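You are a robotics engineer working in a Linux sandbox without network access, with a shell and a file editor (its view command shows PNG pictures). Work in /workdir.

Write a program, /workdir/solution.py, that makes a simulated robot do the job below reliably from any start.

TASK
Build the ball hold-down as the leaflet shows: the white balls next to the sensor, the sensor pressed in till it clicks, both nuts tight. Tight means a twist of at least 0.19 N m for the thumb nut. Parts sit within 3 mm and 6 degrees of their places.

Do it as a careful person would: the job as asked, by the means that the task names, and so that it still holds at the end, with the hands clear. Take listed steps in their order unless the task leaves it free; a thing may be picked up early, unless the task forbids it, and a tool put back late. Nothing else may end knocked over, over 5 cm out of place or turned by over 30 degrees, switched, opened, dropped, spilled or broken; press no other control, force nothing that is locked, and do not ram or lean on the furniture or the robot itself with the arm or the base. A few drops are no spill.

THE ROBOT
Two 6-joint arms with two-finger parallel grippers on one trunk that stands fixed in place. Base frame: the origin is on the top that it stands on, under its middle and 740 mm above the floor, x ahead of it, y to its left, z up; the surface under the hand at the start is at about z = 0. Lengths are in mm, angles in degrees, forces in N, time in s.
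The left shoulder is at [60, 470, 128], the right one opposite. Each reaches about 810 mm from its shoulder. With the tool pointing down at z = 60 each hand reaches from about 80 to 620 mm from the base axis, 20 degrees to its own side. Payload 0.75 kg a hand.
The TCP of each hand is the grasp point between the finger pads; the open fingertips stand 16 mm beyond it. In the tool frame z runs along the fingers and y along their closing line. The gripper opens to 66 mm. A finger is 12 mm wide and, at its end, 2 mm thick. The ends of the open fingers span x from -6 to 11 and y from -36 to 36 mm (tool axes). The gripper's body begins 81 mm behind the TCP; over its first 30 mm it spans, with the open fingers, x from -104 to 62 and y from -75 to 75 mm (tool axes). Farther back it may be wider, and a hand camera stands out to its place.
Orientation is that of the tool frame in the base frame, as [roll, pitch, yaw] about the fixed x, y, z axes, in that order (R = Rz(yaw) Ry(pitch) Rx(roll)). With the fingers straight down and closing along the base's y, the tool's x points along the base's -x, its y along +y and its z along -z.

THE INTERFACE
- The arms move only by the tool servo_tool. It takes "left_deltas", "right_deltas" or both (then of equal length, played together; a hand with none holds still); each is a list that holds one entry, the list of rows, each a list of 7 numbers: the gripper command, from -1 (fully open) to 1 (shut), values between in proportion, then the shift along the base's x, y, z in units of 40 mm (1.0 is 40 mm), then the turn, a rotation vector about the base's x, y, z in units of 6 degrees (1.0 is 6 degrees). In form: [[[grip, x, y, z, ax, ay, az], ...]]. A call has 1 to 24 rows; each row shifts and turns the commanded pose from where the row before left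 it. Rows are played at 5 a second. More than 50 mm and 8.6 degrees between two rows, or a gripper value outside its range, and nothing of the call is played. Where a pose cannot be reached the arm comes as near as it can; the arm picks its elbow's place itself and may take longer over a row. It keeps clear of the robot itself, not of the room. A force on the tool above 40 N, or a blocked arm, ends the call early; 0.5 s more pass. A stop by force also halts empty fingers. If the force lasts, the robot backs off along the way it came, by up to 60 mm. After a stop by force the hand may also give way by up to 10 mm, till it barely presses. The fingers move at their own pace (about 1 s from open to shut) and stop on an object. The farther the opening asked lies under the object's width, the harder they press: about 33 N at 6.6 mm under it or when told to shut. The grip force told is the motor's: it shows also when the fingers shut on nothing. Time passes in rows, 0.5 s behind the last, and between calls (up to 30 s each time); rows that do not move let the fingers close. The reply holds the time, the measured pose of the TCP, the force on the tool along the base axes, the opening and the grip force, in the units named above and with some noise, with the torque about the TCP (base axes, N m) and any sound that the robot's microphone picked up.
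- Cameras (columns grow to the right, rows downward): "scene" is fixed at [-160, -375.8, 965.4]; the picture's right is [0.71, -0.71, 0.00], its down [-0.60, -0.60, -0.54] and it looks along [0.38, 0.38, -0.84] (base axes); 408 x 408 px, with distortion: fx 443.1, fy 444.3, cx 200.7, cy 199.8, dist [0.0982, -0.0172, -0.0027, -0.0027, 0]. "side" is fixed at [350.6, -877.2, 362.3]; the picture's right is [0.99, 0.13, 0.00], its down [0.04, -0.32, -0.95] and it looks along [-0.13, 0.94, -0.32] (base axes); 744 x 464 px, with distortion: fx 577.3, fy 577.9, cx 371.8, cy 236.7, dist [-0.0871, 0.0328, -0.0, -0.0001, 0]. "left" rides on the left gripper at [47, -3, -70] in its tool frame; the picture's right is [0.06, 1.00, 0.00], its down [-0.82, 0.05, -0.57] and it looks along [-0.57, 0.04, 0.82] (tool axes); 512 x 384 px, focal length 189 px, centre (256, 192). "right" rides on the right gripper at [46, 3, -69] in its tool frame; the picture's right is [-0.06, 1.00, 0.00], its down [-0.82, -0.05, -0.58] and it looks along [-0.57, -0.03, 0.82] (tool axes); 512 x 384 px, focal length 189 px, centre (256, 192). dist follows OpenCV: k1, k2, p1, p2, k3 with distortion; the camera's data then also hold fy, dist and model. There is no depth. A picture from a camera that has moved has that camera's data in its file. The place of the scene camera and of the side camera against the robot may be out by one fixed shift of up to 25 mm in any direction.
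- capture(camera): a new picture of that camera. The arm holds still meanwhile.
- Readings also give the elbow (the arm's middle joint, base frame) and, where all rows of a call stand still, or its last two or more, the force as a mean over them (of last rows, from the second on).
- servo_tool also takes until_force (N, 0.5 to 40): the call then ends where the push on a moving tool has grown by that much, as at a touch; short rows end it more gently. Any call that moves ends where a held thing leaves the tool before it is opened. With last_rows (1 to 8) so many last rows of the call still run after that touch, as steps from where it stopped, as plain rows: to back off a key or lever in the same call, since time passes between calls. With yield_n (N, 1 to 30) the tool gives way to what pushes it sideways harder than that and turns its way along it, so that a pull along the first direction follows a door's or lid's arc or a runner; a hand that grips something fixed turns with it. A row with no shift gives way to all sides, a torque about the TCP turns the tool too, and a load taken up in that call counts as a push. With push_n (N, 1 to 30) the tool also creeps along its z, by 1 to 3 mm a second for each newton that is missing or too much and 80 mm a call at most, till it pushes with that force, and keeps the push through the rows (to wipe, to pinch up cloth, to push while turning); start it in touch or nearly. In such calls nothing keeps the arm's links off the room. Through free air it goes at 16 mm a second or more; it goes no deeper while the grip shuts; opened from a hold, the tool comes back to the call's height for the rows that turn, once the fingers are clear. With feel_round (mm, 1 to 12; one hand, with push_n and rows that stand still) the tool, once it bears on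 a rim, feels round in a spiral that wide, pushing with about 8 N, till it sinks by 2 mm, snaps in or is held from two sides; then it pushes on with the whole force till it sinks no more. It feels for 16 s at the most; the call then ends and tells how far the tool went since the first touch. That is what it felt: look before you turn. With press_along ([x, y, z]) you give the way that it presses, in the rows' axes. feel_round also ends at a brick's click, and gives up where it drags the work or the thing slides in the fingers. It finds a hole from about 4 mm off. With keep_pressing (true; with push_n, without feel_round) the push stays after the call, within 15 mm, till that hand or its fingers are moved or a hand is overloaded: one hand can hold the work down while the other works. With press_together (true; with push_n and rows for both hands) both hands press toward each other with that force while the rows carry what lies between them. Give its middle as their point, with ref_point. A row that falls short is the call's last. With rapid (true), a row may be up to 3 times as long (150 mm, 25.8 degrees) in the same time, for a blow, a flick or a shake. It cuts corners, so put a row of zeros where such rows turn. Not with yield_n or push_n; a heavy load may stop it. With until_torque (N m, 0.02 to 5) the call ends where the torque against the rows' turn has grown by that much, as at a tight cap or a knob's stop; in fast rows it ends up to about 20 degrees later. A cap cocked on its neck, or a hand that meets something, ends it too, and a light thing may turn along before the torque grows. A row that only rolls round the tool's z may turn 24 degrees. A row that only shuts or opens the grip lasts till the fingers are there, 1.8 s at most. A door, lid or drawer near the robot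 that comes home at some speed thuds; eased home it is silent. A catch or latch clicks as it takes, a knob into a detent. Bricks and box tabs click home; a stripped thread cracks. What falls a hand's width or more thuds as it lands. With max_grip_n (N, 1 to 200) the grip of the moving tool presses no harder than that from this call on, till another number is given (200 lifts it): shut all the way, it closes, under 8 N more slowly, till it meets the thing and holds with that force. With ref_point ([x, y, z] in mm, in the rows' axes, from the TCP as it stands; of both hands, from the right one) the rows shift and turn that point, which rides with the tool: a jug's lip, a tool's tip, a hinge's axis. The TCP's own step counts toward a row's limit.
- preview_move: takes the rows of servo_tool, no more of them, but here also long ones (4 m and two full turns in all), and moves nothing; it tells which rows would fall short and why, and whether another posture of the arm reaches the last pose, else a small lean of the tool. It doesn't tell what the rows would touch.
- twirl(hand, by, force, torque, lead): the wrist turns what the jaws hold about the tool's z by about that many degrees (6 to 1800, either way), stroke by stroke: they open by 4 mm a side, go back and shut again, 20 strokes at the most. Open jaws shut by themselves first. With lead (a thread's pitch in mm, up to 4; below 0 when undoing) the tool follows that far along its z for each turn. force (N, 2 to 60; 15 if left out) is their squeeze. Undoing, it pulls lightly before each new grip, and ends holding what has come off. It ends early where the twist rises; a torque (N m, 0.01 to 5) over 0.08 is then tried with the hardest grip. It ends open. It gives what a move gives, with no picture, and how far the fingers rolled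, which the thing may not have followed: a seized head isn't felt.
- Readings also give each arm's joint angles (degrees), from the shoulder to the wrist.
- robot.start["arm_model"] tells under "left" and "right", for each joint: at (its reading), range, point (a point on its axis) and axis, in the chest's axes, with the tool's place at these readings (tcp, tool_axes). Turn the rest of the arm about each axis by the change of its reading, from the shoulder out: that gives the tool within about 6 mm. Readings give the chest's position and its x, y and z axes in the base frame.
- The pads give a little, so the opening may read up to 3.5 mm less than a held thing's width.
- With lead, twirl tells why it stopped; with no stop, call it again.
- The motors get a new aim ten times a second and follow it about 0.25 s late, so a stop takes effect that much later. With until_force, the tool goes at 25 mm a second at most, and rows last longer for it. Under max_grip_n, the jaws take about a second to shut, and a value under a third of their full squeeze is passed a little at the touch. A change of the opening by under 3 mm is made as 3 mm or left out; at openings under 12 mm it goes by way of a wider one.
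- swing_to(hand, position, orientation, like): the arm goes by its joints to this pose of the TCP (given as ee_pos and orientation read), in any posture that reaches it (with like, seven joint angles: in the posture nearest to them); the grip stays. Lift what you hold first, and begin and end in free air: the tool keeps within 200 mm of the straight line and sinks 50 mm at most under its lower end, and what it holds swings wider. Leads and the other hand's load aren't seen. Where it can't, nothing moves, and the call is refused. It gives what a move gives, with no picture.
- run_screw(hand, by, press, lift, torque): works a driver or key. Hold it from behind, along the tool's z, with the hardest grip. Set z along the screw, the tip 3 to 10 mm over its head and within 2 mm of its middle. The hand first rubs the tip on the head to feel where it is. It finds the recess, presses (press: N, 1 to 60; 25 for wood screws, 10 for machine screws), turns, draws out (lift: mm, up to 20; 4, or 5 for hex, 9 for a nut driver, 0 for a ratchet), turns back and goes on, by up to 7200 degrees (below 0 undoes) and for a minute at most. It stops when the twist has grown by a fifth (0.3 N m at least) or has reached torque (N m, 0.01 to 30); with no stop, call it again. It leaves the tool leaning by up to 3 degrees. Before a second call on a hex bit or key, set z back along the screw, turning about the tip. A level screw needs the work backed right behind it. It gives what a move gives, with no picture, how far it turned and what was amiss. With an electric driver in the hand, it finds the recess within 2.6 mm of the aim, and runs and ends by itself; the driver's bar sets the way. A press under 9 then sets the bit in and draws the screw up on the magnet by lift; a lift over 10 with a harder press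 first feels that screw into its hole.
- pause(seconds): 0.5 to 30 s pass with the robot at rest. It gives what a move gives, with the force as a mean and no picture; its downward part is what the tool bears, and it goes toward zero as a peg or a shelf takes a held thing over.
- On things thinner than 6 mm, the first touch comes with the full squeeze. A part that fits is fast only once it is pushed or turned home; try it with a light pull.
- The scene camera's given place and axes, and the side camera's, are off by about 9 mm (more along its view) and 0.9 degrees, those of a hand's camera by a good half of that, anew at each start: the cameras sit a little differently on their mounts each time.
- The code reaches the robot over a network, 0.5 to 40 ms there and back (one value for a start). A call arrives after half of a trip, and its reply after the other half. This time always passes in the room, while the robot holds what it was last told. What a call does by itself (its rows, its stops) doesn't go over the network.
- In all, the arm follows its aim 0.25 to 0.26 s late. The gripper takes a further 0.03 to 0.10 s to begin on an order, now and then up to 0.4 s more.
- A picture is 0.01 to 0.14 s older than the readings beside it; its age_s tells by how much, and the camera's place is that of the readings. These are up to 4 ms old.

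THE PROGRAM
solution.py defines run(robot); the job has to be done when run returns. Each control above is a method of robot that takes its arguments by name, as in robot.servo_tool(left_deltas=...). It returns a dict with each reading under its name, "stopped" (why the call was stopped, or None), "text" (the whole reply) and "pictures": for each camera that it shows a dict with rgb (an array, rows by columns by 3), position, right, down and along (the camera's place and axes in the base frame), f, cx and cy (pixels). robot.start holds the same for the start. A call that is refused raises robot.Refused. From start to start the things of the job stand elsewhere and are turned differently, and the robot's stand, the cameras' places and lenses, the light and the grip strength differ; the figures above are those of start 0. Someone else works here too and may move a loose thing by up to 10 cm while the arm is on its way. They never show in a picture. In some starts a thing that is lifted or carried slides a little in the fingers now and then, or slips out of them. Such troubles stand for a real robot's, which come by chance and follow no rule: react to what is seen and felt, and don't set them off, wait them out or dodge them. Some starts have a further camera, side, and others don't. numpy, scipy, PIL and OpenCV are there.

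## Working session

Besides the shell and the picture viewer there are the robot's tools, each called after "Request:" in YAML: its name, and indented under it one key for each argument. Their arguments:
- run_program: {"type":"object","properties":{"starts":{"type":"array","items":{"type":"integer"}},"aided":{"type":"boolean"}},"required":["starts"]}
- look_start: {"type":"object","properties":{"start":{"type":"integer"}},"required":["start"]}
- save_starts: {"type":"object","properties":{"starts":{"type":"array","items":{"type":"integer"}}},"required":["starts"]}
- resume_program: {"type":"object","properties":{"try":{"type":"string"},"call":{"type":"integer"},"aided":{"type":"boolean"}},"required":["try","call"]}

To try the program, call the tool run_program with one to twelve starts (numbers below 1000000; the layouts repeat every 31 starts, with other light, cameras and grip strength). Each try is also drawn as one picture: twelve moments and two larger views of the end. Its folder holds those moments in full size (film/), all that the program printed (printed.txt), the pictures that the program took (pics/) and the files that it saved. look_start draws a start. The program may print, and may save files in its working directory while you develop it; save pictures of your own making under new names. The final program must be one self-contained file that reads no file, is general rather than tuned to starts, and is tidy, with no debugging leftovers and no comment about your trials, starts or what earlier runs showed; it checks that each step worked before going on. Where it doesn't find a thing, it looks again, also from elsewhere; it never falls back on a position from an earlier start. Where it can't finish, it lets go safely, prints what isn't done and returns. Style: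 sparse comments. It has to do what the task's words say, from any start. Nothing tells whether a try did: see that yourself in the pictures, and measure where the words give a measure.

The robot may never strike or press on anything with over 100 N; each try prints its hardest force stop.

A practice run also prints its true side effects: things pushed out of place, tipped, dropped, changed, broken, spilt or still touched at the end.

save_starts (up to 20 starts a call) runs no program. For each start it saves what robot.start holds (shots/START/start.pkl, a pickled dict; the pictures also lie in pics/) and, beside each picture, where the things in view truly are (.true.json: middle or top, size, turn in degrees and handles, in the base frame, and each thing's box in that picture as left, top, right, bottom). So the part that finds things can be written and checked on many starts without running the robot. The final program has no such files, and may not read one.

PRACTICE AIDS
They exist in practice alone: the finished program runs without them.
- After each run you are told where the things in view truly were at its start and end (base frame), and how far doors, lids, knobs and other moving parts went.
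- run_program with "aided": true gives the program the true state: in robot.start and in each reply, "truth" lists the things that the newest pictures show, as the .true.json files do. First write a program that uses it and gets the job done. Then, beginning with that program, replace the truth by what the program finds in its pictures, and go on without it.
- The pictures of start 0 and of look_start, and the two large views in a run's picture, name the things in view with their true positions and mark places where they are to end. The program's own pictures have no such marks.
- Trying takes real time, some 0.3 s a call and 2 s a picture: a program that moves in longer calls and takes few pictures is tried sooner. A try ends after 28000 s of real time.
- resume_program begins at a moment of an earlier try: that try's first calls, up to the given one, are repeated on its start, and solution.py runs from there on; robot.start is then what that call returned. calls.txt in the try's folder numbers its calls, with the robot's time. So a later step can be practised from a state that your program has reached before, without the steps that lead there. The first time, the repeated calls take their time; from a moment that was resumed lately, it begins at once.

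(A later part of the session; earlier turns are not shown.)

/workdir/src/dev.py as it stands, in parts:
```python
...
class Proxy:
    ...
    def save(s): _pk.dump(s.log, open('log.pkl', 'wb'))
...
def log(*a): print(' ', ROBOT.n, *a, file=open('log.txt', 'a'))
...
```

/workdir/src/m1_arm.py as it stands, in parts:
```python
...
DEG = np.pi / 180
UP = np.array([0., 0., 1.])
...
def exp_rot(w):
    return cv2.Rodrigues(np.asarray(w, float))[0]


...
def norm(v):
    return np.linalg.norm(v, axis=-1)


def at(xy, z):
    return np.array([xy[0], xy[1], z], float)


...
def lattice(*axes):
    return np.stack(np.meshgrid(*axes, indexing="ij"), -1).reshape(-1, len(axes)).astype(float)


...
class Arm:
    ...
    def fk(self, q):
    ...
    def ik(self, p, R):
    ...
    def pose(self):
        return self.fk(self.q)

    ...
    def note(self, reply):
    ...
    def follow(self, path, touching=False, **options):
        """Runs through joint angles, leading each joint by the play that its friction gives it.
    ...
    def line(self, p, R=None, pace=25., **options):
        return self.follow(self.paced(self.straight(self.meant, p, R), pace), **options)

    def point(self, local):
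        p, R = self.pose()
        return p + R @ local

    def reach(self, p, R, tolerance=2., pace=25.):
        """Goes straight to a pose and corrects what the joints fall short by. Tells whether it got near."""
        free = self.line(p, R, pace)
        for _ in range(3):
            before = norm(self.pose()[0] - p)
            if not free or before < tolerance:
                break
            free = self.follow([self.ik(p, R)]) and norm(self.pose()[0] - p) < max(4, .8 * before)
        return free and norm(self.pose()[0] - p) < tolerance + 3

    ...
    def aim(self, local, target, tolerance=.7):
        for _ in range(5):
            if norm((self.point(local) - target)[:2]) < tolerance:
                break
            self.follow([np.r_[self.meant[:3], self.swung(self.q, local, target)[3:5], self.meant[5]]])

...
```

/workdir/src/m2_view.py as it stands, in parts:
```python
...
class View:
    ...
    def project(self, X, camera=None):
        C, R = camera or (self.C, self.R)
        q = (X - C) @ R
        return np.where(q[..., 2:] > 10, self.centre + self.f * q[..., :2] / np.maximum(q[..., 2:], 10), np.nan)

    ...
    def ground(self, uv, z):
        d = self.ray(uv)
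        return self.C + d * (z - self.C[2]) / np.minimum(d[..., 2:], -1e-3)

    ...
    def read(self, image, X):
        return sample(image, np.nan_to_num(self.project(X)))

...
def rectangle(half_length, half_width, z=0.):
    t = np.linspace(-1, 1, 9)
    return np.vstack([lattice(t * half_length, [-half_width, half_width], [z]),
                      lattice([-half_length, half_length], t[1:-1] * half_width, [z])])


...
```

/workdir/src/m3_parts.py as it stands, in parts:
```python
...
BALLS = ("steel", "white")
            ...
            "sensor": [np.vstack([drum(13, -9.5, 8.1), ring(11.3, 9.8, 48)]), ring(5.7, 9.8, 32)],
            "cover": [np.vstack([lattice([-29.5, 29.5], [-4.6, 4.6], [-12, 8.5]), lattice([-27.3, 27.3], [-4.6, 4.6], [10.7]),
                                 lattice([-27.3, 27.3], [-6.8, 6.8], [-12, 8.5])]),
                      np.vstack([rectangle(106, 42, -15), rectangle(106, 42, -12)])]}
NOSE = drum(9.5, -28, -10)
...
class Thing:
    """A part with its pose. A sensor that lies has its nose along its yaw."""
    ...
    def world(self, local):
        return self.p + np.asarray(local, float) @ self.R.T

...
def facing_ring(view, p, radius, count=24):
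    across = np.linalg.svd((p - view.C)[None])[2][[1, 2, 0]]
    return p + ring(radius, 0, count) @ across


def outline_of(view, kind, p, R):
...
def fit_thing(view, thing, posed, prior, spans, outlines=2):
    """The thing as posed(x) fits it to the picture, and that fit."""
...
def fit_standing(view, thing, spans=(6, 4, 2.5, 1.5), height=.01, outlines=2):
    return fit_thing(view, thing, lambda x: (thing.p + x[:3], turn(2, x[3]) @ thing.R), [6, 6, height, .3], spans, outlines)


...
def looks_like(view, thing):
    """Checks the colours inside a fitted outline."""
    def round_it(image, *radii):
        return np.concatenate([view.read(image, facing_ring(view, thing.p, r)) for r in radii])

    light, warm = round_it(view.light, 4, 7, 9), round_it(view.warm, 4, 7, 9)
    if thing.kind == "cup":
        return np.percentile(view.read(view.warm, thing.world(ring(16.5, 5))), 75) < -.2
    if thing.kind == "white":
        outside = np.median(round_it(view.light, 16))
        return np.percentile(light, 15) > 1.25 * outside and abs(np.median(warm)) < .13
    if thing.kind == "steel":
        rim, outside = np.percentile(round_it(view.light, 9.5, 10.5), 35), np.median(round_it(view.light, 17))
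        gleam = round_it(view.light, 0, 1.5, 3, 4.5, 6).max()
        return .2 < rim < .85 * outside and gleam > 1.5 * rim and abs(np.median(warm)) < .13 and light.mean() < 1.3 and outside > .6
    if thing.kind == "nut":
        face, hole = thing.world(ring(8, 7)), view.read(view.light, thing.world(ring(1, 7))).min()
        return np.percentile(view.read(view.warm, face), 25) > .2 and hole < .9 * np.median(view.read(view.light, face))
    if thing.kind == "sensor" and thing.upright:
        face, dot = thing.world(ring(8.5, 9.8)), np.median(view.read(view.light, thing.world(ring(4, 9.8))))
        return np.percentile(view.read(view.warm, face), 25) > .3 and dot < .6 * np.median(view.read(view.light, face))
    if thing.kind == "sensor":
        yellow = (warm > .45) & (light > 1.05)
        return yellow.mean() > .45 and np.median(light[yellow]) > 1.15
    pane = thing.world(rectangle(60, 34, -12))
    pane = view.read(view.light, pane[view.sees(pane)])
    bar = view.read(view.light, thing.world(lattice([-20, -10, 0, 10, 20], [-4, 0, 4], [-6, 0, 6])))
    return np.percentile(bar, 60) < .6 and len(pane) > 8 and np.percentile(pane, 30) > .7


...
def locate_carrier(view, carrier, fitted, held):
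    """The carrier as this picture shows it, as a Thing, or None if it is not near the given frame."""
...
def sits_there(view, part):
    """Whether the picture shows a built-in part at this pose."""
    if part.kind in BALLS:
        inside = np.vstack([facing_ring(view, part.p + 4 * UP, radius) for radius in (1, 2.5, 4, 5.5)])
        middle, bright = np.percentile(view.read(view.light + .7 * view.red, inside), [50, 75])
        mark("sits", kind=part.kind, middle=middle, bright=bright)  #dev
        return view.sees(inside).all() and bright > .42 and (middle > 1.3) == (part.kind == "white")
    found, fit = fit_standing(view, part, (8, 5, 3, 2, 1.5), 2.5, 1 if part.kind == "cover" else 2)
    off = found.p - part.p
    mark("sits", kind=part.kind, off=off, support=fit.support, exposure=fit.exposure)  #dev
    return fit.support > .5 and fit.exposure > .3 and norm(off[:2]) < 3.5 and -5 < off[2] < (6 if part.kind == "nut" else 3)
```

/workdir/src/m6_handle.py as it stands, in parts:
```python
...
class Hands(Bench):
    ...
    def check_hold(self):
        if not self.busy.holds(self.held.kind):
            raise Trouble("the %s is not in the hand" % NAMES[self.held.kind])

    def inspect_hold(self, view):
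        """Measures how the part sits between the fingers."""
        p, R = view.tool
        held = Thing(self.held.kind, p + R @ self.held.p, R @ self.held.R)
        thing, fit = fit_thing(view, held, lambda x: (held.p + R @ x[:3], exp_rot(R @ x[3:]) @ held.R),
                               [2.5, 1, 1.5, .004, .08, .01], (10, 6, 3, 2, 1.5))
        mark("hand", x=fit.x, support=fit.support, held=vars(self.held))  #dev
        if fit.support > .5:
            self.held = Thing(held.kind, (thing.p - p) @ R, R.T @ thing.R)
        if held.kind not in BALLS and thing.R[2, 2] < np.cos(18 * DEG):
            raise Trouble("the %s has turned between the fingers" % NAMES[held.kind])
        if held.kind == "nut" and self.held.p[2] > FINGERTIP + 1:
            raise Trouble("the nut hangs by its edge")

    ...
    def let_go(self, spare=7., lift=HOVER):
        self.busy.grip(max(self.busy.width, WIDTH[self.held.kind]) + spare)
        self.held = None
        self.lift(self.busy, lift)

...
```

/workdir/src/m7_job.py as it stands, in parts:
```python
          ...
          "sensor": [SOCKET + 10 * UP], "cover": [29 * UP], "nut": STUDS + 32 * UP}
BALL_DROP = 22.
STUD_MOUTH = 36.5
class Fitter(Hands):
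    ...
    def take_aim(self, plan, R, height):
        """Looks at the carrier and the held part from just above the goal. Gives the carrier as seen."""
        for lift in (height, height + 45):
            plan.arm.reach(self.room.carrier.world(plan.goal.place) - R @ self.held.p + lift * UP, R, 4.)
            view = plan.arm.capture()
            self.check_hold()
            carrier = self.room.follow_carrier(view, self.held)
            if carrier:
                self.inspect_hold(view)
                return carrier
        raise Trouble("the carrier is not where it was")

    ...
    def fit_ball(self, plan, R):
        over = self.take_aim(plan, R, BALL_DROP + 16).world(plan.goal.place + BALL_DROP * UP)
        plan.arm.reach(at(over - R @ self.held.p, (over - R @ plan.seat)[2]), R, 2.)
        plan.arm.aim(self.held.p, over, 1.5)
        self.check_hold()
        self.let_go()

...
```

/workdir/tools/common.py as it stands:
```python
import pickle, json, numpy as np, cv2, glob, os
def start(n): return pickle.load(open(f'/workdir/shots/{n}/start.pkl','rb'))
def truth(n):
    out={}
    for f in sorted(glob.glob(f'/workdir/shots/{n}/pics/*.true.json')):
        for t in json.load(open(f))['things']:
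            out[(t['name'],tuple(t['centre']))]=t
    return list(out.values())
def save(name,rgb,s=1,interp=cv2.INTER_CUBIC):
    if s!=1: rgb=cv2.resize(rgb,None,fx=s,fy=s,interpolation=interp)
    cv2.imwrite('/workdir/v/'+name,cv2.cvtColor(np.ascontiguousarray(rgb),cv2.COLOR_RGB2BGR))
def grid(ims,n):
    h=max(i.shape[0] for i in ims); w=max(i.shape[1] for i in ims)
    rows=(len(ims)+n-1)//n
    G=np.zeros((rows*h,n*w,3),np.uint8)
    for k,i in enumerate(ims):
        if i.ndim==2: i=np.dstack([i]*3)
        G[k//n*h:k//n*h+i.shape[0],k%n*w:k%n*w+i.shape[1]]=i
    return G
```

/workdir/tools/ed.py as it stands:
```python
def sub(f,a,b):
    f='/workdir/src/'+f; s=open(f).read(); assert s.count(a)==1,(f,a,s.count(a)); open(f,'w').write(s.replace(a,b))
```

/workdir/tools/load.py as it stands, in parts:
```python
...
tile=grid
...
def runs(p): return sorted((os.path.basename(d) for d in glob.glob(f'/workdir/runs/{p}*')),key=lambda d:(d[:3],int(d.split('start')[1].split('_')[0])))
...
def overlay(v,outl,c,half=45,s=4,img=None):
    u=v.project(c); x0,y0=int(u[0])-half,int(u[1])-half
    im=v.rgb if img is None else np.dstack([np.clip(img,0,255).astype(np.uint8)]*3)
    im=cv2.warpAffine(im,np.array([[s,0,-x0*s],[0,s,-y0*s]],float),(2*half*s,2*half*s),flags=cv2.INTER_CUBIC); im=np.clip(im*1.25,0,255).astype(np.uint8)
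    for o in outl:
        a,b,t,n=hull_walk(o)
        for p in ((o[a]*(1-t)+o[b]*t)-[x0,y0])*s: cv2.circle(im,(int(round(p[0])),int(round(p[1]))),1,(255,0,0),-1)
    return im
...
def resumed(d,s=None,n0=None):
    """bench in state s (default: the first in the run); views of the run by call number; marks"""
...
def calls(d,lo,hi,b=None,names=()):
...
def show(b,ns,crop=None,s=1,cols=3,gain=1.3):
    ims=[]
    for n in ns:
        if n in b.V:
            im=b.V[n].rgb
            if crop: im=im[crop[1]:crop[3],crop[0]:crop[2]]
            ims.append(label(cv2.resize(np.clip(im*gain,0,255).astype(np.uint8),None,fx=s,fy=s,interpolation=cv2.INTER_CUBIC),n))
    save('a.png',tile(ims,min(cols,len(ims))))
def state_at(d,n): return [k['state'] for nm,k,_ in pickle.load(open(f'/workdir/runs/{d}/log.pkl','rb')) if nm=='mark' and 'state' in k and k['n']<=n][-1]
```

```bash
cd /workdir/tools; cat > t2.py <<'E'
from load import *
d='034_start3'
b=resumed(d,state_at(d,245))
calls(d,245,259,b,('sensor',))
b=resumed(d,state_at(d,245))
thing=[t for t in b.room.things if t.kind=='sensor'][0]; print(thing)
ims=[]
for n in (248,259,255):
    v=b.V[n]
    f,fit=fit_standing(v,thing,(8,5,3,2,1.5),4.)
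    light,warm=[np.concatenate([v.read(im,facing_ring(v,f.p,r)) for r in (4,7,9)]) for im in (v.light,v.warm)]
    print(n,f.p,f.yaw/DEG,fit.support,looks_like(v,f),np.percentile(light,[10,50,90]),np.percentile(warm,[10,50,90]))
    ims.append(overlay(v,outline_of(v,'sensor',f.p,f.R),f.p,half=50,s=4))
save('b.png',tile(ims,3))
E
python t2.py | cut -c1-200
```

```text
245 capture right
      tag=plate x=[ 0.36 -0.17 -1.5  -0.    0.   -0.  ] support=0.79 matched=[207.  16.   3.  39.  39.  57.  17.  50.] seen=[232  45   5  54  48  77  24  59]
      tag=sits kind=white middle=1.82 bright=1.85
      tag=state kind=the white balls
246 r 24 tips [ 353.  -372.4  111.9] tilt 34 F [1.8, 2.2, 0.7] w 66.0  
247 r 12 tips [ 422.9 -421.7   58.1] tilt 46 F [-1.8, -0.6, 0.3] w 66.0  
248 capture right
      tag=close kind=sensor upright=False p=[ 422.47 -418.62    9.77] was=[ 421.81 -418.98   13.  ] support=0.92
      tag=trouble text=the sensor is not where it was seen
249 r 4 tips [ 423.5 -420.2   87.4] tilt 46 F [-0.3, 0.4, -1.5] w 66.0  
250 r 1 tips [ 423.5 -420.1   87.8] tilt 46 F [-1.0, -0.1, -1.0] w 66.0  
251 r 18 tips [ 409.  -414.4  162.7] tilt 5 F [0.6, 0.5, -0.9] w 66.0  
252 capture right
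253 r 15 tips [ 269.3 -454.   243.2] tilt 0 F [1.7, 0.9, 0.9] w 66.0  
254 l 16 tips [338.   39.2 140.8] tilt 5 F [-2.2, 3.1, -0.3] w 66.0  
255 capture left
      tag=plate x=[ 0.26 -0.34 -0.82  0.02 -0.   -0.  ] support=0.72 matched=[168.  22.  49.  29.  46.  13.  32.  27.] seen=[174  34  64  52  74  46  35  56]
      tag=plate x=[ 0.    0.01 -0.81  0.02 -0.    0.  ] support=0.68 matched=[168.  22.  49.  29.  44.  13.  32.  27.   0.] seen=[174  34  64  52  73  46  35  56  30]
      tag=sits kind=sensor off=[-9.83  5.04 -0.63] support=0.2 exposure=0.73
256 l 16 tips [268.3 452.4 239.5] tilt 0 F [1.5, -0.3, 1.3] w 66.0  
257 r 24 tips [ 395.5 -445.3  101.1] tilt 38 F [-0.5, 0.3, 0.2] w 66.0  
258 r 7 tips [ 424.8 -420.5   57.4] tilt 46 F [0.9, 0.5, 0.5] w 66.0  
259 capture right
      tag=close kind=sensor upright=False p=[ 422.27 -418.57    9.26] was=[ 422.59 -419.54   13.  ] support=0.93
      tag=trouble text=the sensor is not where it was seen
Thing(kind='sensor', p=array([ 421.81, -418.98,   13.  ]), R=array([[ 0.  ,  0.97, -0.23],
       [-0.  ,  0.23,  0.97],
       [ 1.  ,  0.  ,  0.  ]]), score=np.float64(1.0), trust=1, seen_from=np.float64(348.5142093537155))
248 [ 422.47 -418.62    9.77] -79.51365077940912 0.9180327868852459 False [0.06 0.74 1.57] [0.   0.54 0.68]
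259 [ 422.27 -418.56    9.26] -79.83056570129791 0.9338842975206612 False [0.06 0.74 1.53] [0.03 0.57 0.68]
255 [ 423.01 -418.71   11.91] -77.36122495390325 0.9791666666666666 False [0.02 0.44 0.57] [0.27 0.5  0.71]
```

View /workdir/v/b.png

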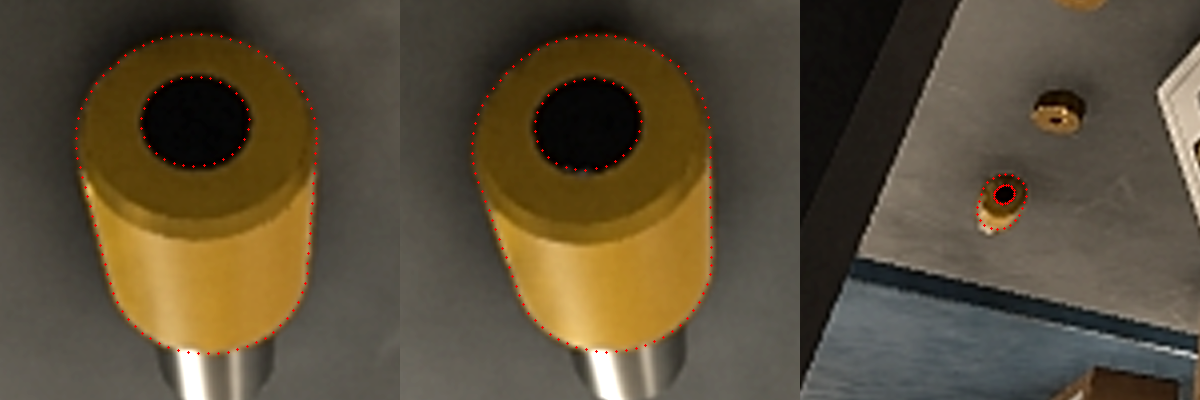

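```bash
cd /workdir/tools; cat > t2.py <<'E'
from load import *
d='034_start1'
b=resumed(d)
calls(d,186,202,b,())
for n in range(194,203):
    nm,k,rep=b.replies[n]
    print(n,[t['centre'] for t in rep.get('truth') or [] if 'ball' in t['name'] and 'carrier' not in t['name'] and 'cover' not in t['name'] and 'cup' not in t['name'] and 'white' not in t['name']])
print([(t['name'],t['centre'],t['tilt']) for t in b.replies[200][2]['truth']])
show(b,[n for n in b.V if 186<=n<=202],crop=(106,50,406,300),s=1.5,cols=3)
for d,lo,hi in(('034_start3',49,54),('034_start4',236,240)): calls(d,lo,hi)
E
python t2.py | cut -c1-900
```

```text
186 r 4 tips [238.4 109.6  91.7] tilt 15 F [-0.8, 0.6, -1.1] w 32.4  
187 capture right
      tag=plate x=[ 0.16  0.43 -0.42  0.01  0.   -0.  ] support=0.81 matched=[122.   0.  28.  43.  84.  60.   0.  68.] seen=[182   0  42  46  92  66   0  74]
      tag=sits kind=steel middle=0.53 bright=0.7
188 r 21 tips [ 268.3 -453.2  242.2] tilt 0 F [1.0, 0.8, 1.3] w 32.4  
189 l 20 tips [ 80.8 -37.4  56.1] tilt 15 F [-1.0, 3.3, 0.1] w 66.0  
190 capture left
      tag=close kind=steel upright=True p=[ 82.46 -35.8   13.1 ] was=[ 82.58 -35.83  12.5 ] support=0.95
      tag=level kind=steel doubts=[0.12 1.98] count=1
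191 l 4 tips [ 80.4 -35.1  30.3] tilt 15 F [-0.2, -0.7, 1.0] w 38.1  
192 l 3 tips [ 79.9 -34.8   4.6] tilt 15 F [-0.6, 0.8, 1.4] w 38.1  
193 l 2 tips [ 80.9 -36.8   6.4] tilt 15 F [-0.5, -3.7, -0.9] w 38.1  
194 l 1 tips [ 81.1 -37.1   6.8] tilt 15 F [0.5, -4.3, 0.3] w 23.4  
195 l 5 tips [ 81.2 -34.6  57.2] tilt 15 F [-0.8, 0.5, -2.1] w 23.4  
      tag=fetched kind=steel arm=left place=[-54.  27.  -3.]
196 l 10 tips [293.2 104.7  88.3] tilt 0 F [1.8, -2.4, -0.3] w 23.4  
197 l 4 tips [292.9 104.9  55.5] tilt 0 F [0.2, 0.4, 1.0] w 23.4  
198 capture left
      tag=plate x=[-0.18 -1.21 -0.47  0.    0.    0.  ] support=0.78 matched=[176.   0.   0.  17.   9.  34.   0.  68.] seen=[180   0   0  44   9  47   0 108]
      tag=hand x=[ 4.   -0.31 -5.18  0.    0.    0.  ] support=0.52
199 l 3 tips [295.1 101.5  39. ] tilt 0 F [0.6, 0.3, 0.6] w 23.4  
200 l 1 tips [295.2 101.8  37.3] tilt 0 F [0.9, -0.8, 1.0] w 32.4  
201 l 4 tips [295.5 101.4  87.7] tilt 0 F [0.1, 0.6, -0.4] w 32.4  
202 capture left
      tag=plate x=[ 0.16  0.23 -0.29 -0.   -0.   -0.  ] support=0.81 matched=[190.   0.   0.  50.  18.  28.   8.  59.] seen=[193   0   0  70  25  53   8  88]
      tag=sits kind=steel middle=0.1 bright=0.12
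      tag=trouble text=the steel ball is not seen in its place
194 [[240.0, 106.0, 23.0], [83.0, -35.0, 13.0], [238.0, 53.0, 23.0], [293.0, 51.0, 23.0], [278.0, -164.0, 22.0], [86.0, -300.0, 13.0]]
195 [[240.0, 106.0, 23.0], [83.0, -33.0, 63.0], [238.0, 53.0, 23.0], [293.0, 51.0, 23.0], [278.0, -164.0, 22.0], [86.0, -300.0, 13.0]]
196 [[240.0, 106.0, 23.0], [295.0, 105.0, 94.0], [238.0, 53.0, 23.0], [293.0, 51.0, 23.0], [278.0, -164.0, 22.0], [86.0, -300.0, 13.0]]
197 [[240.0, 106.0, 23.0], [295.0, 105.0, 61.0], [238.0, 53.0, 23.0], [293.0, 51.0, 23.0], [278.0, -164.0, 22.0], [86.0, -300.0, 13.0]]
198 [[240.0, 106.0, 23.0], [295.0, 105.0, 61.0], [238.0, 53.0, 23.0], [293.0, 51.0, 23.0], [278.0, -164.0, 22.0], [86.0, -300.0, 13.0]]
199 [[240.0, 106.0, 23.0], [297.0, 102.0, 45.0], [238.0, 53.0, 23.0], [293.0, 51.0, 23.0], [278.0, -164.0, 22.0], [86.0, -300.0, 13.0]]
200 [[240.0, 106.0, 23.0], [424.0, 174.0, 13.0], [238.0, 53.0, 23.0], [293.0, 51.0, 23.0], [278.0, -164.0, 22.0], [86.0, -300.0, 13.0]]
201 [[240.0, 106.0, 23.0], [649.0, 236.0, 13.0], [238.0, 53.0, 23.0], [293.0, 51.0, 23.0], [278.0, -164.0, 22.0], [86.0, -300.0, 13.0]]
202 [[240.0, 106.0, 23.0], [653.0, 237.0, 13.0], [238.0, 53.0, 23.0], [293.0, 51.0, 23.0], [278.0, -164.0, 22.0], [86.0, -300.0, 13.0]]
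[('ball carrier', [265.0, 32.0, 31.0], 0), ('ball cup', [295.0, 104.0, 25.0], 0), ('ball cup', [238.0, 53.0, 25.0], 0), ('ball cup', [290.0, -3.0, 25.0], 0), ('ball cup', [293.0, 51.0, 25.0], 0), ('ball cup', [240.0, 106.0, 25.0], 0), ('ball cup', [236.0, -2.0, 25.0], 0), ('steel ball', [240.0, 106.0, 23.0], 23), ('steel ball', [424.0, 174.0, 13.0], 32), ('steel ball', [238.0, 53.0, 23.0], 12), ('steel ball', [293.0, 51.0, 23.0], 18), ('nylon ball', [278.0, -164.0, 22.0], 0), ('nylon ball', [86.0, -300.0, 13.0], 0), ('ball cover', [445.0, 404.0, 14.0], 0), ('thumb nut', [375.0, -76.0, 7.0], 0), ('thumb nut', [365.0, -153.0, 7.0], 0)]
49 r 13 tips [176.3  83.3  62.7] tilt 0 F [0.3, -4.6, 0.4] w 66.0  
50 capture right
      tag=close kind=cup upright=True p=[177.13  81.41  16.77] was=[177.14  81.35  17.  ] support=0.83
      tag=level kind=cup doubts=[0.05 1.25] count=1
51 r 4 tips [177.8  80.5  28.7] tilt 0 F [-0.1, 0.1, 0.1] w 53.0  
52 r 3 tips [177.5  80.6   8.7] tilt 0 F [1.0, 1.1, 0.4] w 53.0  
53 r 2 tips [177.7  82.2  16. ] tilt 0 F [0.7, 1.7, -1.1] w 53.0  
      tag=trouble text=the fingers did not get down to the cup
54 r 5 tips [177.4  80.6  83.5] tilt 0 F [-1.5, -5.5, -0.6] w 53.0  
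236 r 16 tips [ 401.5 -350.9   61.1] tilt 46 F [1.0, -0.7, 1.1] w 66.0  
237 capture right
      tag=close kind=sensor upright=False p=[ 402.79 -352.45   12.86] was=[ 402.88 -352.53   13.  ] support=1.0
      tag=level kind=sensor doubts=[0.03 2.03] count=1
238 r 24 tips [ 397.3 -358.3   50.9] tilt 46 F [3.1, 1.4, -1.6] w 38.9  
239 r 20 tips [ 396.5 -357.2   51. ] tilt 45 F [3.3, 1.1, -1.4] w 38.9  
      tag=trouble text=the fingers did not get down to the sensor
240 r 1 tips [ 396.5 -357.5   51. ] tilt 45 F [3.0, 1.7, -0.4] w 66.0  
```

View /workdir/v/a.png

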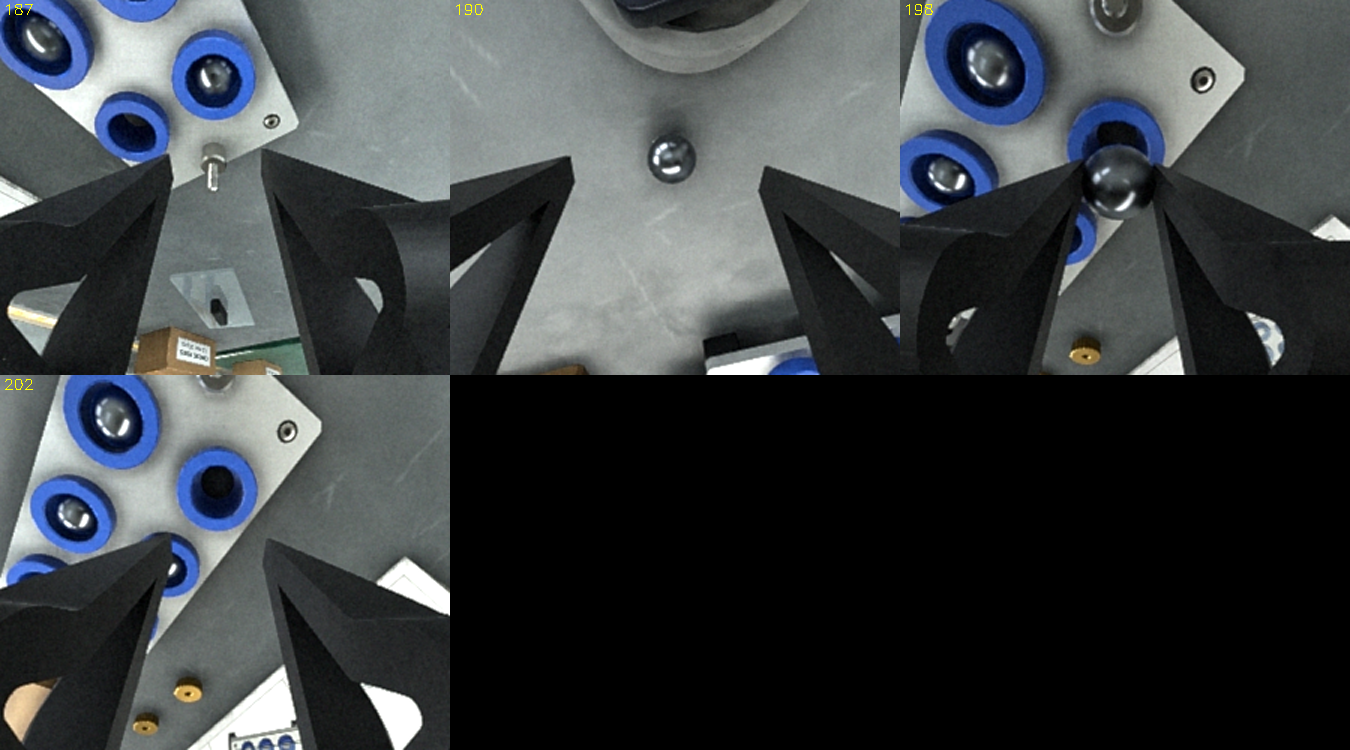

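```bash
cd /workdir/tools; cat > t2.py <<'E'
from load import *
for d in runs('033')+runs('034'):
    b=resumed(d); out=[]
    ms=[m for m in b.marks if m['tag']=='fetched' and m['kind'] in BALLS]
    for m in ms:
        h=m['arm']; a=b.arms[h=='right']; n=m['n']+1; hand=None
        while n in b.replies:
            nm,k,rep=b.replies[n]
            hand=([x for x in b.marks if x['tag']=='hand' and x['n']==n] or [hand])[0]
            if nm=='servo_tool' and h+'_deltas' in k and k[h+'_deltas'][0][-1][0]<.9: break
            if nm=='servo_tool': last=rep
            n+=1
        if hand is None: continue
        a.note(last); p,R=a.pose(); T=last['truth']
        ball=min([np.array(t['centre']) for t in T if t['name'] in('steel ball','nylon ball')],key=lambda c:norm(c-p),default=None)
        if ball is None: continue
        cup=min([np.array(t['centre']) for t in T if t['name']=='ball cup'],key=lambda c:norm((c-ball)[:2]))
        print(d,m['kind'][0],n,'off',(ball-cup)[:2],'z',ball[2],'tilt %d'%(np.arccos(-R[2,2])/DEG),'seat true',((ball-p)@R).round(1),'held',hand['held']['p'].round(1),'fit',hand['x'][:3].round(1),round(hand['support'],2))
E
python t2.py | cut -c1-200 | sed 's/_start/ /; s/  */ /g'
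```

```text
033 0 s 148 off [-2. -3.] z 49.0 tilt 14 seat true [10.3 -1.2 2.4] held [ 4.5 -0. 9.9] fit [3.4 3.9 0.1] 0.23
033 0 s 181 off [-3. -4.] z 50.0 tilt 14 seat true [12. -1. 1.6] held [ 4.5 0. 12. ] fit [ 0.5 -0.2 -2.1] 0.52
033 0 s 197 off [-1. -1.] z 49.0 tilt 30 seat true [ 5.6 -1.1 2.5] held [ 3.1 0. 10.2] fit [-1. -0.7 -2.6] 0.89
033 0 s 257 off [-2. -3.] z 50.0 tilt 30 seat true [10.4 -1.5 3.6] held [ 5.1 -0. 13.4] fit [ 0.3 -0.3 -2.9] 0.59
033 0 w 270 off [-1. 1.] z 44.0 tilt 0 seat true [ 5.4 0.8 10.4] held [ 3.4 0. 10.7] fit [ 0.3 -0.5 -0.5] 0.86
033 0 w 284 off [0. 2.] z 42.0 tilt 0 seat true [ 6. -1.2 10.5] held [ 3.7 -0. 10.7] fit [-0.1 -0.5 -1.2] 0.79
033 1 s 148 off [-2. -4.] z 49.0 tilt 0 seat true [ 4.9 -1.7 4.5] held [ 3.4 -0. 10.3] fit [-1.7 -0.6 0.6] 0.81
033 1 s 162 off [-2. -2.] z 49.0 tilt 0 seat true [ 4.7 -1.4 4.1] held [3.3 0. 9.8] fit [-0.9 -0.5 -1. ] 0.84
033 1 s 219 off [-2. -1.] z 54.0 tilt 14 seat true [ 3.3 -1.8 4.7] held [ 4.5 0. 13.7] fit [-1.9 2.4 1.5] 0.36
033 1 s 240 off [1. 0.] z 47.0 tilt 0 seat true [5.1 2.2 5.4] held [ 3. 0. 12.1] fit [ 4.6 -0.1 -7. ] 0.63
033 1 w 254 off [0. 1.] z 44.0 tilt 0 seat true [ 1.9 -1.2 9.7] held [2.5 0. 8.7] fit [0.3 0.3 0.3] 0.78
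033 1 w 267 off [-1. 0.] z 43.0 tilt 0 seat true [ 2.6 -1.6 9.7] held [ 2.4 -0. 9.7] fit [ 0.5 0.2 -0.2] 0.88
033 2 s 149 off [-3. -2.] z 49.0 tilt 0 seat true [3.6 5.3 5.9] held [ 3.3 0. 10.5] fit [-1.7 0. 0.3] 0.76
033 2 s 166 off [-3. -1.] z 48.0 tilt 0 seat true [4.3 4.6 3.8] held [ 4.3 0. 12.8] fit [-2.4 -0.2 -4.2] 0.88
033 2 s 179 off [ 0. -3.] z 50.0 tilt 0 seat true [3.6 4.1 2.8] held [ 3.3 -0. 11. ] fit [-2.2 0.2 -2.1] 0.61
033 2 s 192 off [ 1. -6.] z 51.0 tilt 0 seat true [1.7 2.4 3.3] held [ 3.7 -0. 9.3] fit [-3.8 0.1 1.4] 0.61
033 2 s 219 off [-1. -1.] z 50.0 tilt 0 seat true [1.5 3. 4.5] held [ 3.5 0. 10.6] fit [-3.4 0.1 2.5] 0.44
033 2 w 232 off [0. 0.] z 43.0 tilt 0 seat true [ 1.3 4.9 10.4] held [2.6 0. 9.9] fit [-0.4 0.5 0. ] 0.7
033 2 w 245 off [0. 0.] z 44.0 tilt 14 seat true [ 0.6 4.1 10.9] held [ 4.2 -0. 10.3] fit [0. 0.5 0.5] 0.94
033 3 s 167 off [-1. 3.] z 48.0 tilt 0 seat true [0.6 2.3 5. ] held [2.1 0. 9.1] fit [-0.6 -0.2 -0.8] 0.79
033 3 s 208 off [-2. -3.] z 47.0 tilt 15 seat true [ 4.5 -3.6 6.3] held [ 4.4 -0. 12.9] fit [-1.5 -0.1 -3. ] 0.57
033 3 s 224 off [-3. -5.] z 52.0 tilt 14 seat true [ 7.1 -3.2 4. ] held [ 3.7 0. 13. ] fit [ 0.3 -0.1 -3.8] 0.45
033 3 s 237 off [-2. -3.] z 49.0 tilt 30 seat true [ 2.5 -3.9 1.7] held [ 2.6 -0. 9.8] fit [-1.4 0.2 -4.3] 0.7
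034 0 s 161 off [-1. 1.] z 44.0 tilt 14 seat true [5.9 0. 8.2] held [ 3.2 -0. 10. ] fit [ 5.1 2.6 -0.5] 0.24
034 0 s 177 off [0. 1.] z 43.0 tilt 14 seat true [ 5.1 -0.4 9.1] held [ 3.1 0. 10.1] fit [-2.2 1.6 2.7] 0.23
034 0 s 193 off [1. 1.] z 44.0 tilt 29 seat true [ 6.6 -1. 8.4] held [ 2.9 -0. 11.1] fit [ 2.1 -0.5 -1.6] 0.84
034 0 s 208 off [-1. 2.] z 43.0 tilt 30 seat true [ 5.5 -0.3 9.3] held [ 3.3 -0. 10.5] fit [-0.5 -0.5 1.4] 0.83
034 0 w 223 off [-1. 1.] z 44.0 tilt 0 seat true [5.2 2.4 8.9] held [ 2.4 0. 10.2] fit [ 1.2 -0.5 -1.7] 0.93
034 0 w 240 off [0. 2.] z 45.0 tilt 0 seat true [ 6. -0.4 9.4] held [ 3.6 -0. 9.1] fit [-0.6 -0.5 -0. ] 0.89
034 1 s 152 off [ 2. -5.] z 45.0 tilt 0 seat true [2.1 1.3 9.6] held [ 3.9 0. 10. ] fit [ 3.2 -0.2 -6.3] 0.55
034 1 s 169 off [-1. 3.] z 43.0 tilt 0 seat true [ 2.9 -1.1 10.5] held [ 3.6 -0. 9.9] fit [ 2.8 0.7 -4.7] 0.56
034 1 s 185 off [1. 2.] z 42.0 tilt 14 seat true [ 1. -1.8 12.6] held [ 3.4 -0. 10.6] fit [ 2.8 0.5 -3.7] 0.5
034 1 s 200 off [ 3. -2.] z 45.0 tilt 0 seat true [ 2.5 1.9 10. ] held [3.4 0. 9.8] fit [ 4. -0.3 -5.2] 0.52
034 2 s 153 off [2. 4.] z 45.0 tilt 0 seat true [2.1 4.9 9.4] held [ 3.3 -0. 10.9] fit [ 4.5 0.6 -5.9] 0.69
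034 2 s 168 off [2. 3.] z 44.0 tilt 0 seat true [-1.6 4.5 10.4] held [ 2.3 -0. 9. ] fit [ 2.6 0.5 -3.2] 0.85
034 2 s 183 off [0. 2.] z 41.0 tilt 0 seat true [-1.1 4.8 11.6] held [ 2.4 -0. 10.3] fit [ 2.7 0.8 -3.3] 0.45
034 2 s 199 off [1. 5.] z 45.0 tilt 0 seat true [1.9 2. 9.5] held [ 3.4 0. 10.5] fit [ 8.1 1.8 -8.2] 0.64
034 2 w 214 off [0. 0.] z 42.0 tilt 0 seat true [-0.1 5.1 10.3] held [ 2.3 0. 10.5] fit [-0. 0.3 -0.2] 0.73
034 2 w 227 off [0. 0.] z 47.0 tilt 14 seat true [-0.6 4.3 7.9] held [ 3.1 -0. 8.8] fit [ 0.2 0.3 -1.3] 0.94
034 3 s 166 off [ 1. -3.] z 43.0 tilt 0 seat true [0.8 1.8 9.5] held [ 2.9 -0. 9.5] fit [ 3.6 -0.4 -5.1] 0.73
034 3 s 183 off [2. 3.] z 43.0 tilt 14 seat true [ 2.2 -3.7 11.4] held [ 3.8 -0. 9.8] fit [ 2.6 -0.1 -2.8] 0.64
034 3 s 198 off [0. 1.] z 43.0 tilt 15 seat true [ 2.7 -3.8 10. ] held [ 2.7 -0. 9.4] fit [1.3 0.1 1.1] 0.22
034 3 s 213 off [0. 1.] z 46.0 tilt 29 seat true [ 1.5 -3.9 10.2] held [ 2.5 0. 10.2] fit [ 0.7 0.3 -1.4] 0.33
034 3 w 228 off [0. 0.] z 42.0 tilt 0 seat true [ 3.4 -3.1 11.7] held [ 2.7 0. 10. ] fit [-0.6 -0.1 2.1] 0.85
034 3 w 243 off [ 0. -1.] z 44.0 tilt 0 seat true [ 5.2 -3.2 9. ] held [ 3.3 -0. 9.8] fit [-0. -0.1 0.1] 0.85
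034 4 s 153 off [3. 4.] z 47.0 tilt 0 seat true [ 1.9 -6.1 8.6] held [ 2.7 0. 10. ] fit [ 5.2 0.4 -6.6] 0.7
034 4 s 168 off [2. 2.] z 44.0 tilt 0 seat true [ 0.4 -5.4 9.2] held [2.5 0. 9.7] fit [ 3.9 0.4 -5.5] 0.67
034 4 s 185 off [-2. -1.] z 46.0 tilt 14 seat true [ 1.7 -5.2 8.6] held [3.4 0. 9.6] fit [-0.6 0. 0.7] 0.5
034 4 s 201 off [0. 6.] z 46.0 tilt 14 seat true [ 1.8 -6.1 9.9] held [3.3 0. 8.9] fit [ 3.1 0.3 -3.7] 0.62
034 4 w 216 off [1. 0.] z 46.0 tilt 0 seat true [ 2. -5.3 8.9] held [4.6 0. 9.4] fit [ 0.7 0.2 -0.4] 0.76
034 4 w 233 off [0. 0.] z 44.0 tilt 0 seat true [ 5.7 -5.3 9.8] held [ 3.7 -0. 10.2] fit [ 0.6 0.2 -0.5] 0.94
034 5 s 159 off [2. 3.] z 42.0 tilt 0 seat true [ 8.5 0.7 10.5] held [ 4.3 0. 10.4] fit [ 4. 0.1 -6.2] 0.9
034 5 s 174 off [3. 4.] z 47.0 tilt 0 seat true [9.5 0.6 7.5] held [ 2.5 -0. 10.7] fit [ 5.6 0.1 -8.4] 0.9
034 5 s 189 off [2. 3.] z 46.0 tilt 0 seat true [9.5 1.4 9.2] held [3.9 0. 9.3] fit [ 4.3 -0.1 -5.5] 0.87
034 5 s 204 off [3. 2.] z 46.0 tilt 0 seat true [ 7.7 -2.4 8.3] held [3.9 0. 8.8] fit [ 2.2 -0.1 -2.1] 0.57
034 5 w 219 off [ 0. -2.] z 45.0 tilt 0 seat true [9.4 0.6 9.6] held [ 3.5 0. 10.3] fit [ 0.7 -0.2 -1.3] 0.8
034 5 w 235 off [-1. 1.] z 46.0 tilt 0 seat true [ 6.8 -4.5 8.8] held [3.5 0. 9.9] fit [ 0.3 -0.2 -1.1] 0.79
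```

```bash
cd /workdir/tools; cat ed.py ck.py; cat ../build.sh; cat > e.py <<'E'
from ed import sub
# cover model and check
sub('m3_parts.py','''lattice([-29.5, 29.5], [-4.6, 4.6], [-12, 8.5]), lattice([-27.3, 27.3], [-4.6, 4.6], [10.7]),
                                 lattice([-27.3, 27.3], [-6.8, 6.8], [-12, 8.5])]),
                      np.vstack([rectangle(106, 42, -15), rectangle(106, 42, -12)])]}''','''lattice([-30, 30], [-4.8, 4.8], [-10, 9.8]), lattice([-27.8, 27.8], [-4.8, 4.8], [12]),
                                 lattice([-27.8, 27.8], [-7, 7], [-10, 9.8])]),
                      np.vstack([rectangle(106, 42, -15), rectangle(106, 42, -10)])]}''')
sub('m3_parts.py','''    return fit.support > .5 and fit.exposure > .3 and norm(off[:2]) < 3.5 and -5 < off[2] < (6 if part.kind == "nut" else 3)''','''    proud = 6 if part.kind in ("cover", "nut") else 3
    return fit.support > .5 and fit.exposure > .3 and norm(off[:2]) < 3.5 and -6 < off[2] < proud''')
sub('m3_parts.py','''        yellow = (warm > .45) & (light > 1.05)
        return yellow.mean() > .45 and np.median(light[yellow]) > 1.15''','''        back = thing.world(lattice([12], [-5, 0, 5], [-6, -3, 0, 3, 6]))
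        light, warm = view.read(view.light, back), view.read(view.warm, back)
        yellow = (warm > .42) & (light > 1.)
        return yellow.mean() > .5 and np.median(light[yellow]) > 1.12''')
# reach: tell noise from being blocked
sub('m1_arm.py','''        for _ in range(3):
            before = norm(self.pose()[0] - p)
            if not free or before < tolerance:
                break
            free = self.follow([self.ik(p, R)]) and norm(self.pose()[0] - p) < max(4, .8 * before)
        return free and norm(self.pose()[0] - p) < tolerance + 3''','''        for attempt in range(6):
            here = self.pose()[0]
            if not free or norm(here - p) < tolerance + .4 * attempt:
                break
            free = self.follow([self.ik(p, R)]) and (norm(here - p) < 5 or norm(self.pose()[0] - here) > 1)
        return free and norm(self.pose()[0] - p) < tolerance + 3''')
# balls
sub('m7_job.py','''            if carrier:
                self.inspect_hold(view)
                return carrier''','''            if carrier:
                if self.held.kind not in BALLS:
                    self.inspect_hold(view)
                return carrier''')
sub('m6_handle.py','''if held.kind not in BALLS and thing.R[2, 2] < np.cos(18 * DEG):''','''if thing.R[2, 2] < np.cos(18 * DEG):''')
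sub('m7_job.py','''        over = self.take_aim(plan, R, BALL_DROP + 16).world(plan.goal.place + BALL_DROP * UP)
        plan.arm.reach(at(over - R @ self.held.p, (over - R @ plan.seat)[2]), R, 2.)
        plan.arm.aim(self.held.p, over, 1.5)
        self.check_hold()
        self.let_go()''','''        """Lowers the ball until the cup's rim centres it, and lets it slip from the fingers."""
        arm = plan.arm
        over = self.take_aim(plan, R, BALL_DROP + 18).world(plan.goal.place + BALL_DROP * UP)
        arm.reach(over + 4 * UP - R @ self.held.p, R, 2.)
        arm.aim(self.held.p, over, 1.)
        p, R = arm.fk(arm.meant)
        arm.line(p + (over - arm.point(self.held.p) - 2 * UP)[2] * UP, R, 3., touching=True)
        self.check_hold()
        log("drop", arm.point(self.held.p) - over)  #dev
        self.let_go(4.)''')
sub('m7_job.py','BALL_DROP = 22.','BALL_DROP = 20.')
E
python e.py; cat > t2.py <<'E'
from load import *
for d,ns in (('034_start2',(284,288,290,293,296)),('034_start0',(300,)),('034_start4',(310,)),('034_start5',(291,))):
    b=resumed(d,state_at(d,ns[0]))
    for n in ns:
        v=b.V[n]; c=b.room.carrier; cc=locate_carrier(v,c,b.room.fitted+[Thing('cover',29*UP,np.eye(3))],None)
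        if not cc: continue
        part=Thing('cover',cc.world(29*UP),cc.R)
        f,fit=fit_standing(v,part,(8,5,3,2,1.5),2.5,1); g,fit2=fit_standing(v,part,(8,5,3,2,1.5),2.5,2)
        print(d,n,f.p-part.p,fit.support,g.p-part.p,fit2.matched,fit2.seen)
E
python t2.py
```

```text
def sub(f,a,b):
    f='/workdir/src/'+f; s=open(f).read(); assert s.count(a)==1,(f,a,s.count(a)); open(f,'w').write(s.replace(a,b))
# usage: ck.py RUN [index of mark with a state, default last] -> src/ck.py
import sys,pickle,base64,zlib
L=pickle.load(open(f'/workdir/runs/{sys.argv[1]}/log.pkl','rb')); M=[k for n,k,_ in L if n=='mark' and 'state' in k]
k=M[int(sys.argv[2]) if len(sys.argv)>2 else -1]
open('/workdir/src/ck.py','w').write('import base64, zlib\nSTATE = _pk.loads(zlib.decompress(base64.b64decode(%r)))\nCALL0 = %d\n'%(base64.b64encode(zlib.compress(pickle.dumps(k['state']))).decode(),k['n']))
print([(m['tag'],m.get('kind'),m['n']) for m in M],'-> call',k['n'])
#!/bin/bash
# usage: build.sh [tail files]; no args = final program (lines ending in #dev are dropped)
cd /workdir/src
if [ $# = 0 ]; then cat m[0-9]_*.py | grep -v '#dev$' > ../solution.py; else cat m[0-9]_*.py dev.py "$@" > ../solution.py; fi
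python -m py_compile ../solution.py && wc -l ../solution.py
034_start2 284 [-0.71 -0.51 -0.44] 0.9893617021276596 [ 0.31  1.2  11.08] [ 46. 139.] [102 158]
034_start2 288 [-0.58 -0.22 -0.42] 1.0 [ 0.96 11.31 10.1 ] [  1. 147.] [ 80 184]
034_start2 290 [-0.62 -0.79 -1.2 ] 0.9873417721518988 [ 0.54 -0.58  9.32] [  7. 124.] [ 83 183]
034_start2 293 [ 0.69  3.29 -3.  ] 1.0 [-1.25 -2.61  3.48] [ 38. 155.] [ 48 178]
034_start2 296 [ 0.98 -2.85 -3.93] 1.0 [-0.85  2.64  1.36] [ 39. 145.] [ 47 165]
034_start0 300 [-0.4  -0.45 -0.7 ] 0.9787234042553191 [-0.32  8.27 11.14] [ 19. 136.] [108 153]
034_start4 310 [ 0.33 -1.65 -0.5 ] 1.0 [0.97 1.97 4.15] [22. 85.] [102 156]
034_start5 291 [ 1.44  0.45 -1.26] 0.96875 [-12.48  -5.62  12.38] [ 19. 140.] [122 143]
```

```bash
cd /workdir/tools; cat > e.py <<'E'
from ed import sub
sub('m3_parts.py','''    off = found.p - part.p
''','''    off = at(view.ground(view.project(found.p), part.p[2]), found.p[2]) - part.p
''')
sub('m3_parts.py','norm(off[:2]) < 3.5 and -6 < off[2] < proud','norm(off[:2]) < 3.5 and -7 < off[2] < proud')
E
python e.py; cat > t2.py <<'E'
from load import *
ims=[]
for d in runs('033')+runs('034'):
    b=resumed(d)
    for m in b.marks:
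        if m['tag']=='hand' and m['held']['kind']=='cover':
            v=b.V[m['n']]; h=Thing(**m['held']); p,R=v.tool; held=Thing('cover',p+R@h.p,R@h.R); out=[]
            for k in (1,2):
                th,fit=fit_thing(v,held,lambda x:(held.p+R@x[:3],exp_rot(R@x[3:])@held.R),[2.5,1,1.5,.004,.08,.01],(10,6,3,2,1.5),k)
                out+= [fit.x[:3].round(1),(fit.x[3:]/DEG).round(1),round(fit.support,2)]
            T=[t for t in v.truth if 'cover' in t['name']][0]; C=[t for t in v.truth if 'carrier' in t['name']][0]
            print(d,m['n'],'old',m['x'][:3].round(1),(m['x'][3:]/DEG).round(1),'new',*out,T['tilt'])
            ims.append(overlay(v,outline_of(v,'cover',th.p,th.R),th.p,half=150,s=2))
save('a.png',tile(ims[-4:],2))
E
python t2.py
```

```text
033_start0 343 old [0.1 0.2 0.3] [ 0.2 -0.1 -0.1] new [-0.4  0.2  2.4] [ 0.2  0.1 -0. ] 0.9 [-0.3  0.3  2.4] [ 0.4 -0.  -0.1] 0.96 1
034_start0 284 old [ 0.5  0.4 -1.6] [ 0.2 -0.  -0.2] new [-0.2  0.5  0.3] [ 0.1  1.2 -0.1] 0.97 [-0.   0.5  0.5] [ 0.3  0.1 -0.2] 0.96 1
034_start2 275 old [ 0.7 -0.3 -1.8] [ 0.1 -0.1  0. ] new [ 0.1 -0.3  0.1] [0.  1.1 0.1] 0.96 [ 0.2 -0.3  0.3] [ 0.1 -0.   0. ] 0.94 0
034_start4 300 old [ 0.4 -0.1 -1.7] [-0.1 -0.3  0. ] new [-0.2 -0.   0.5] [-0.   0.4 -0.1] 0.98 [-0.1 -0.1  0.4] [-0.  -0.2  0. ] 0.94 0
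034_start5 279 old [-0.6  1.2  2.4] [-0.9 -1.8  1.2] new [-1.   0.7  1.3] [-0.   0.5  0. ] 0.97 [-0.9  0.7  1.5] [ 0.5 -0.1  0.1] 1.0 0
```

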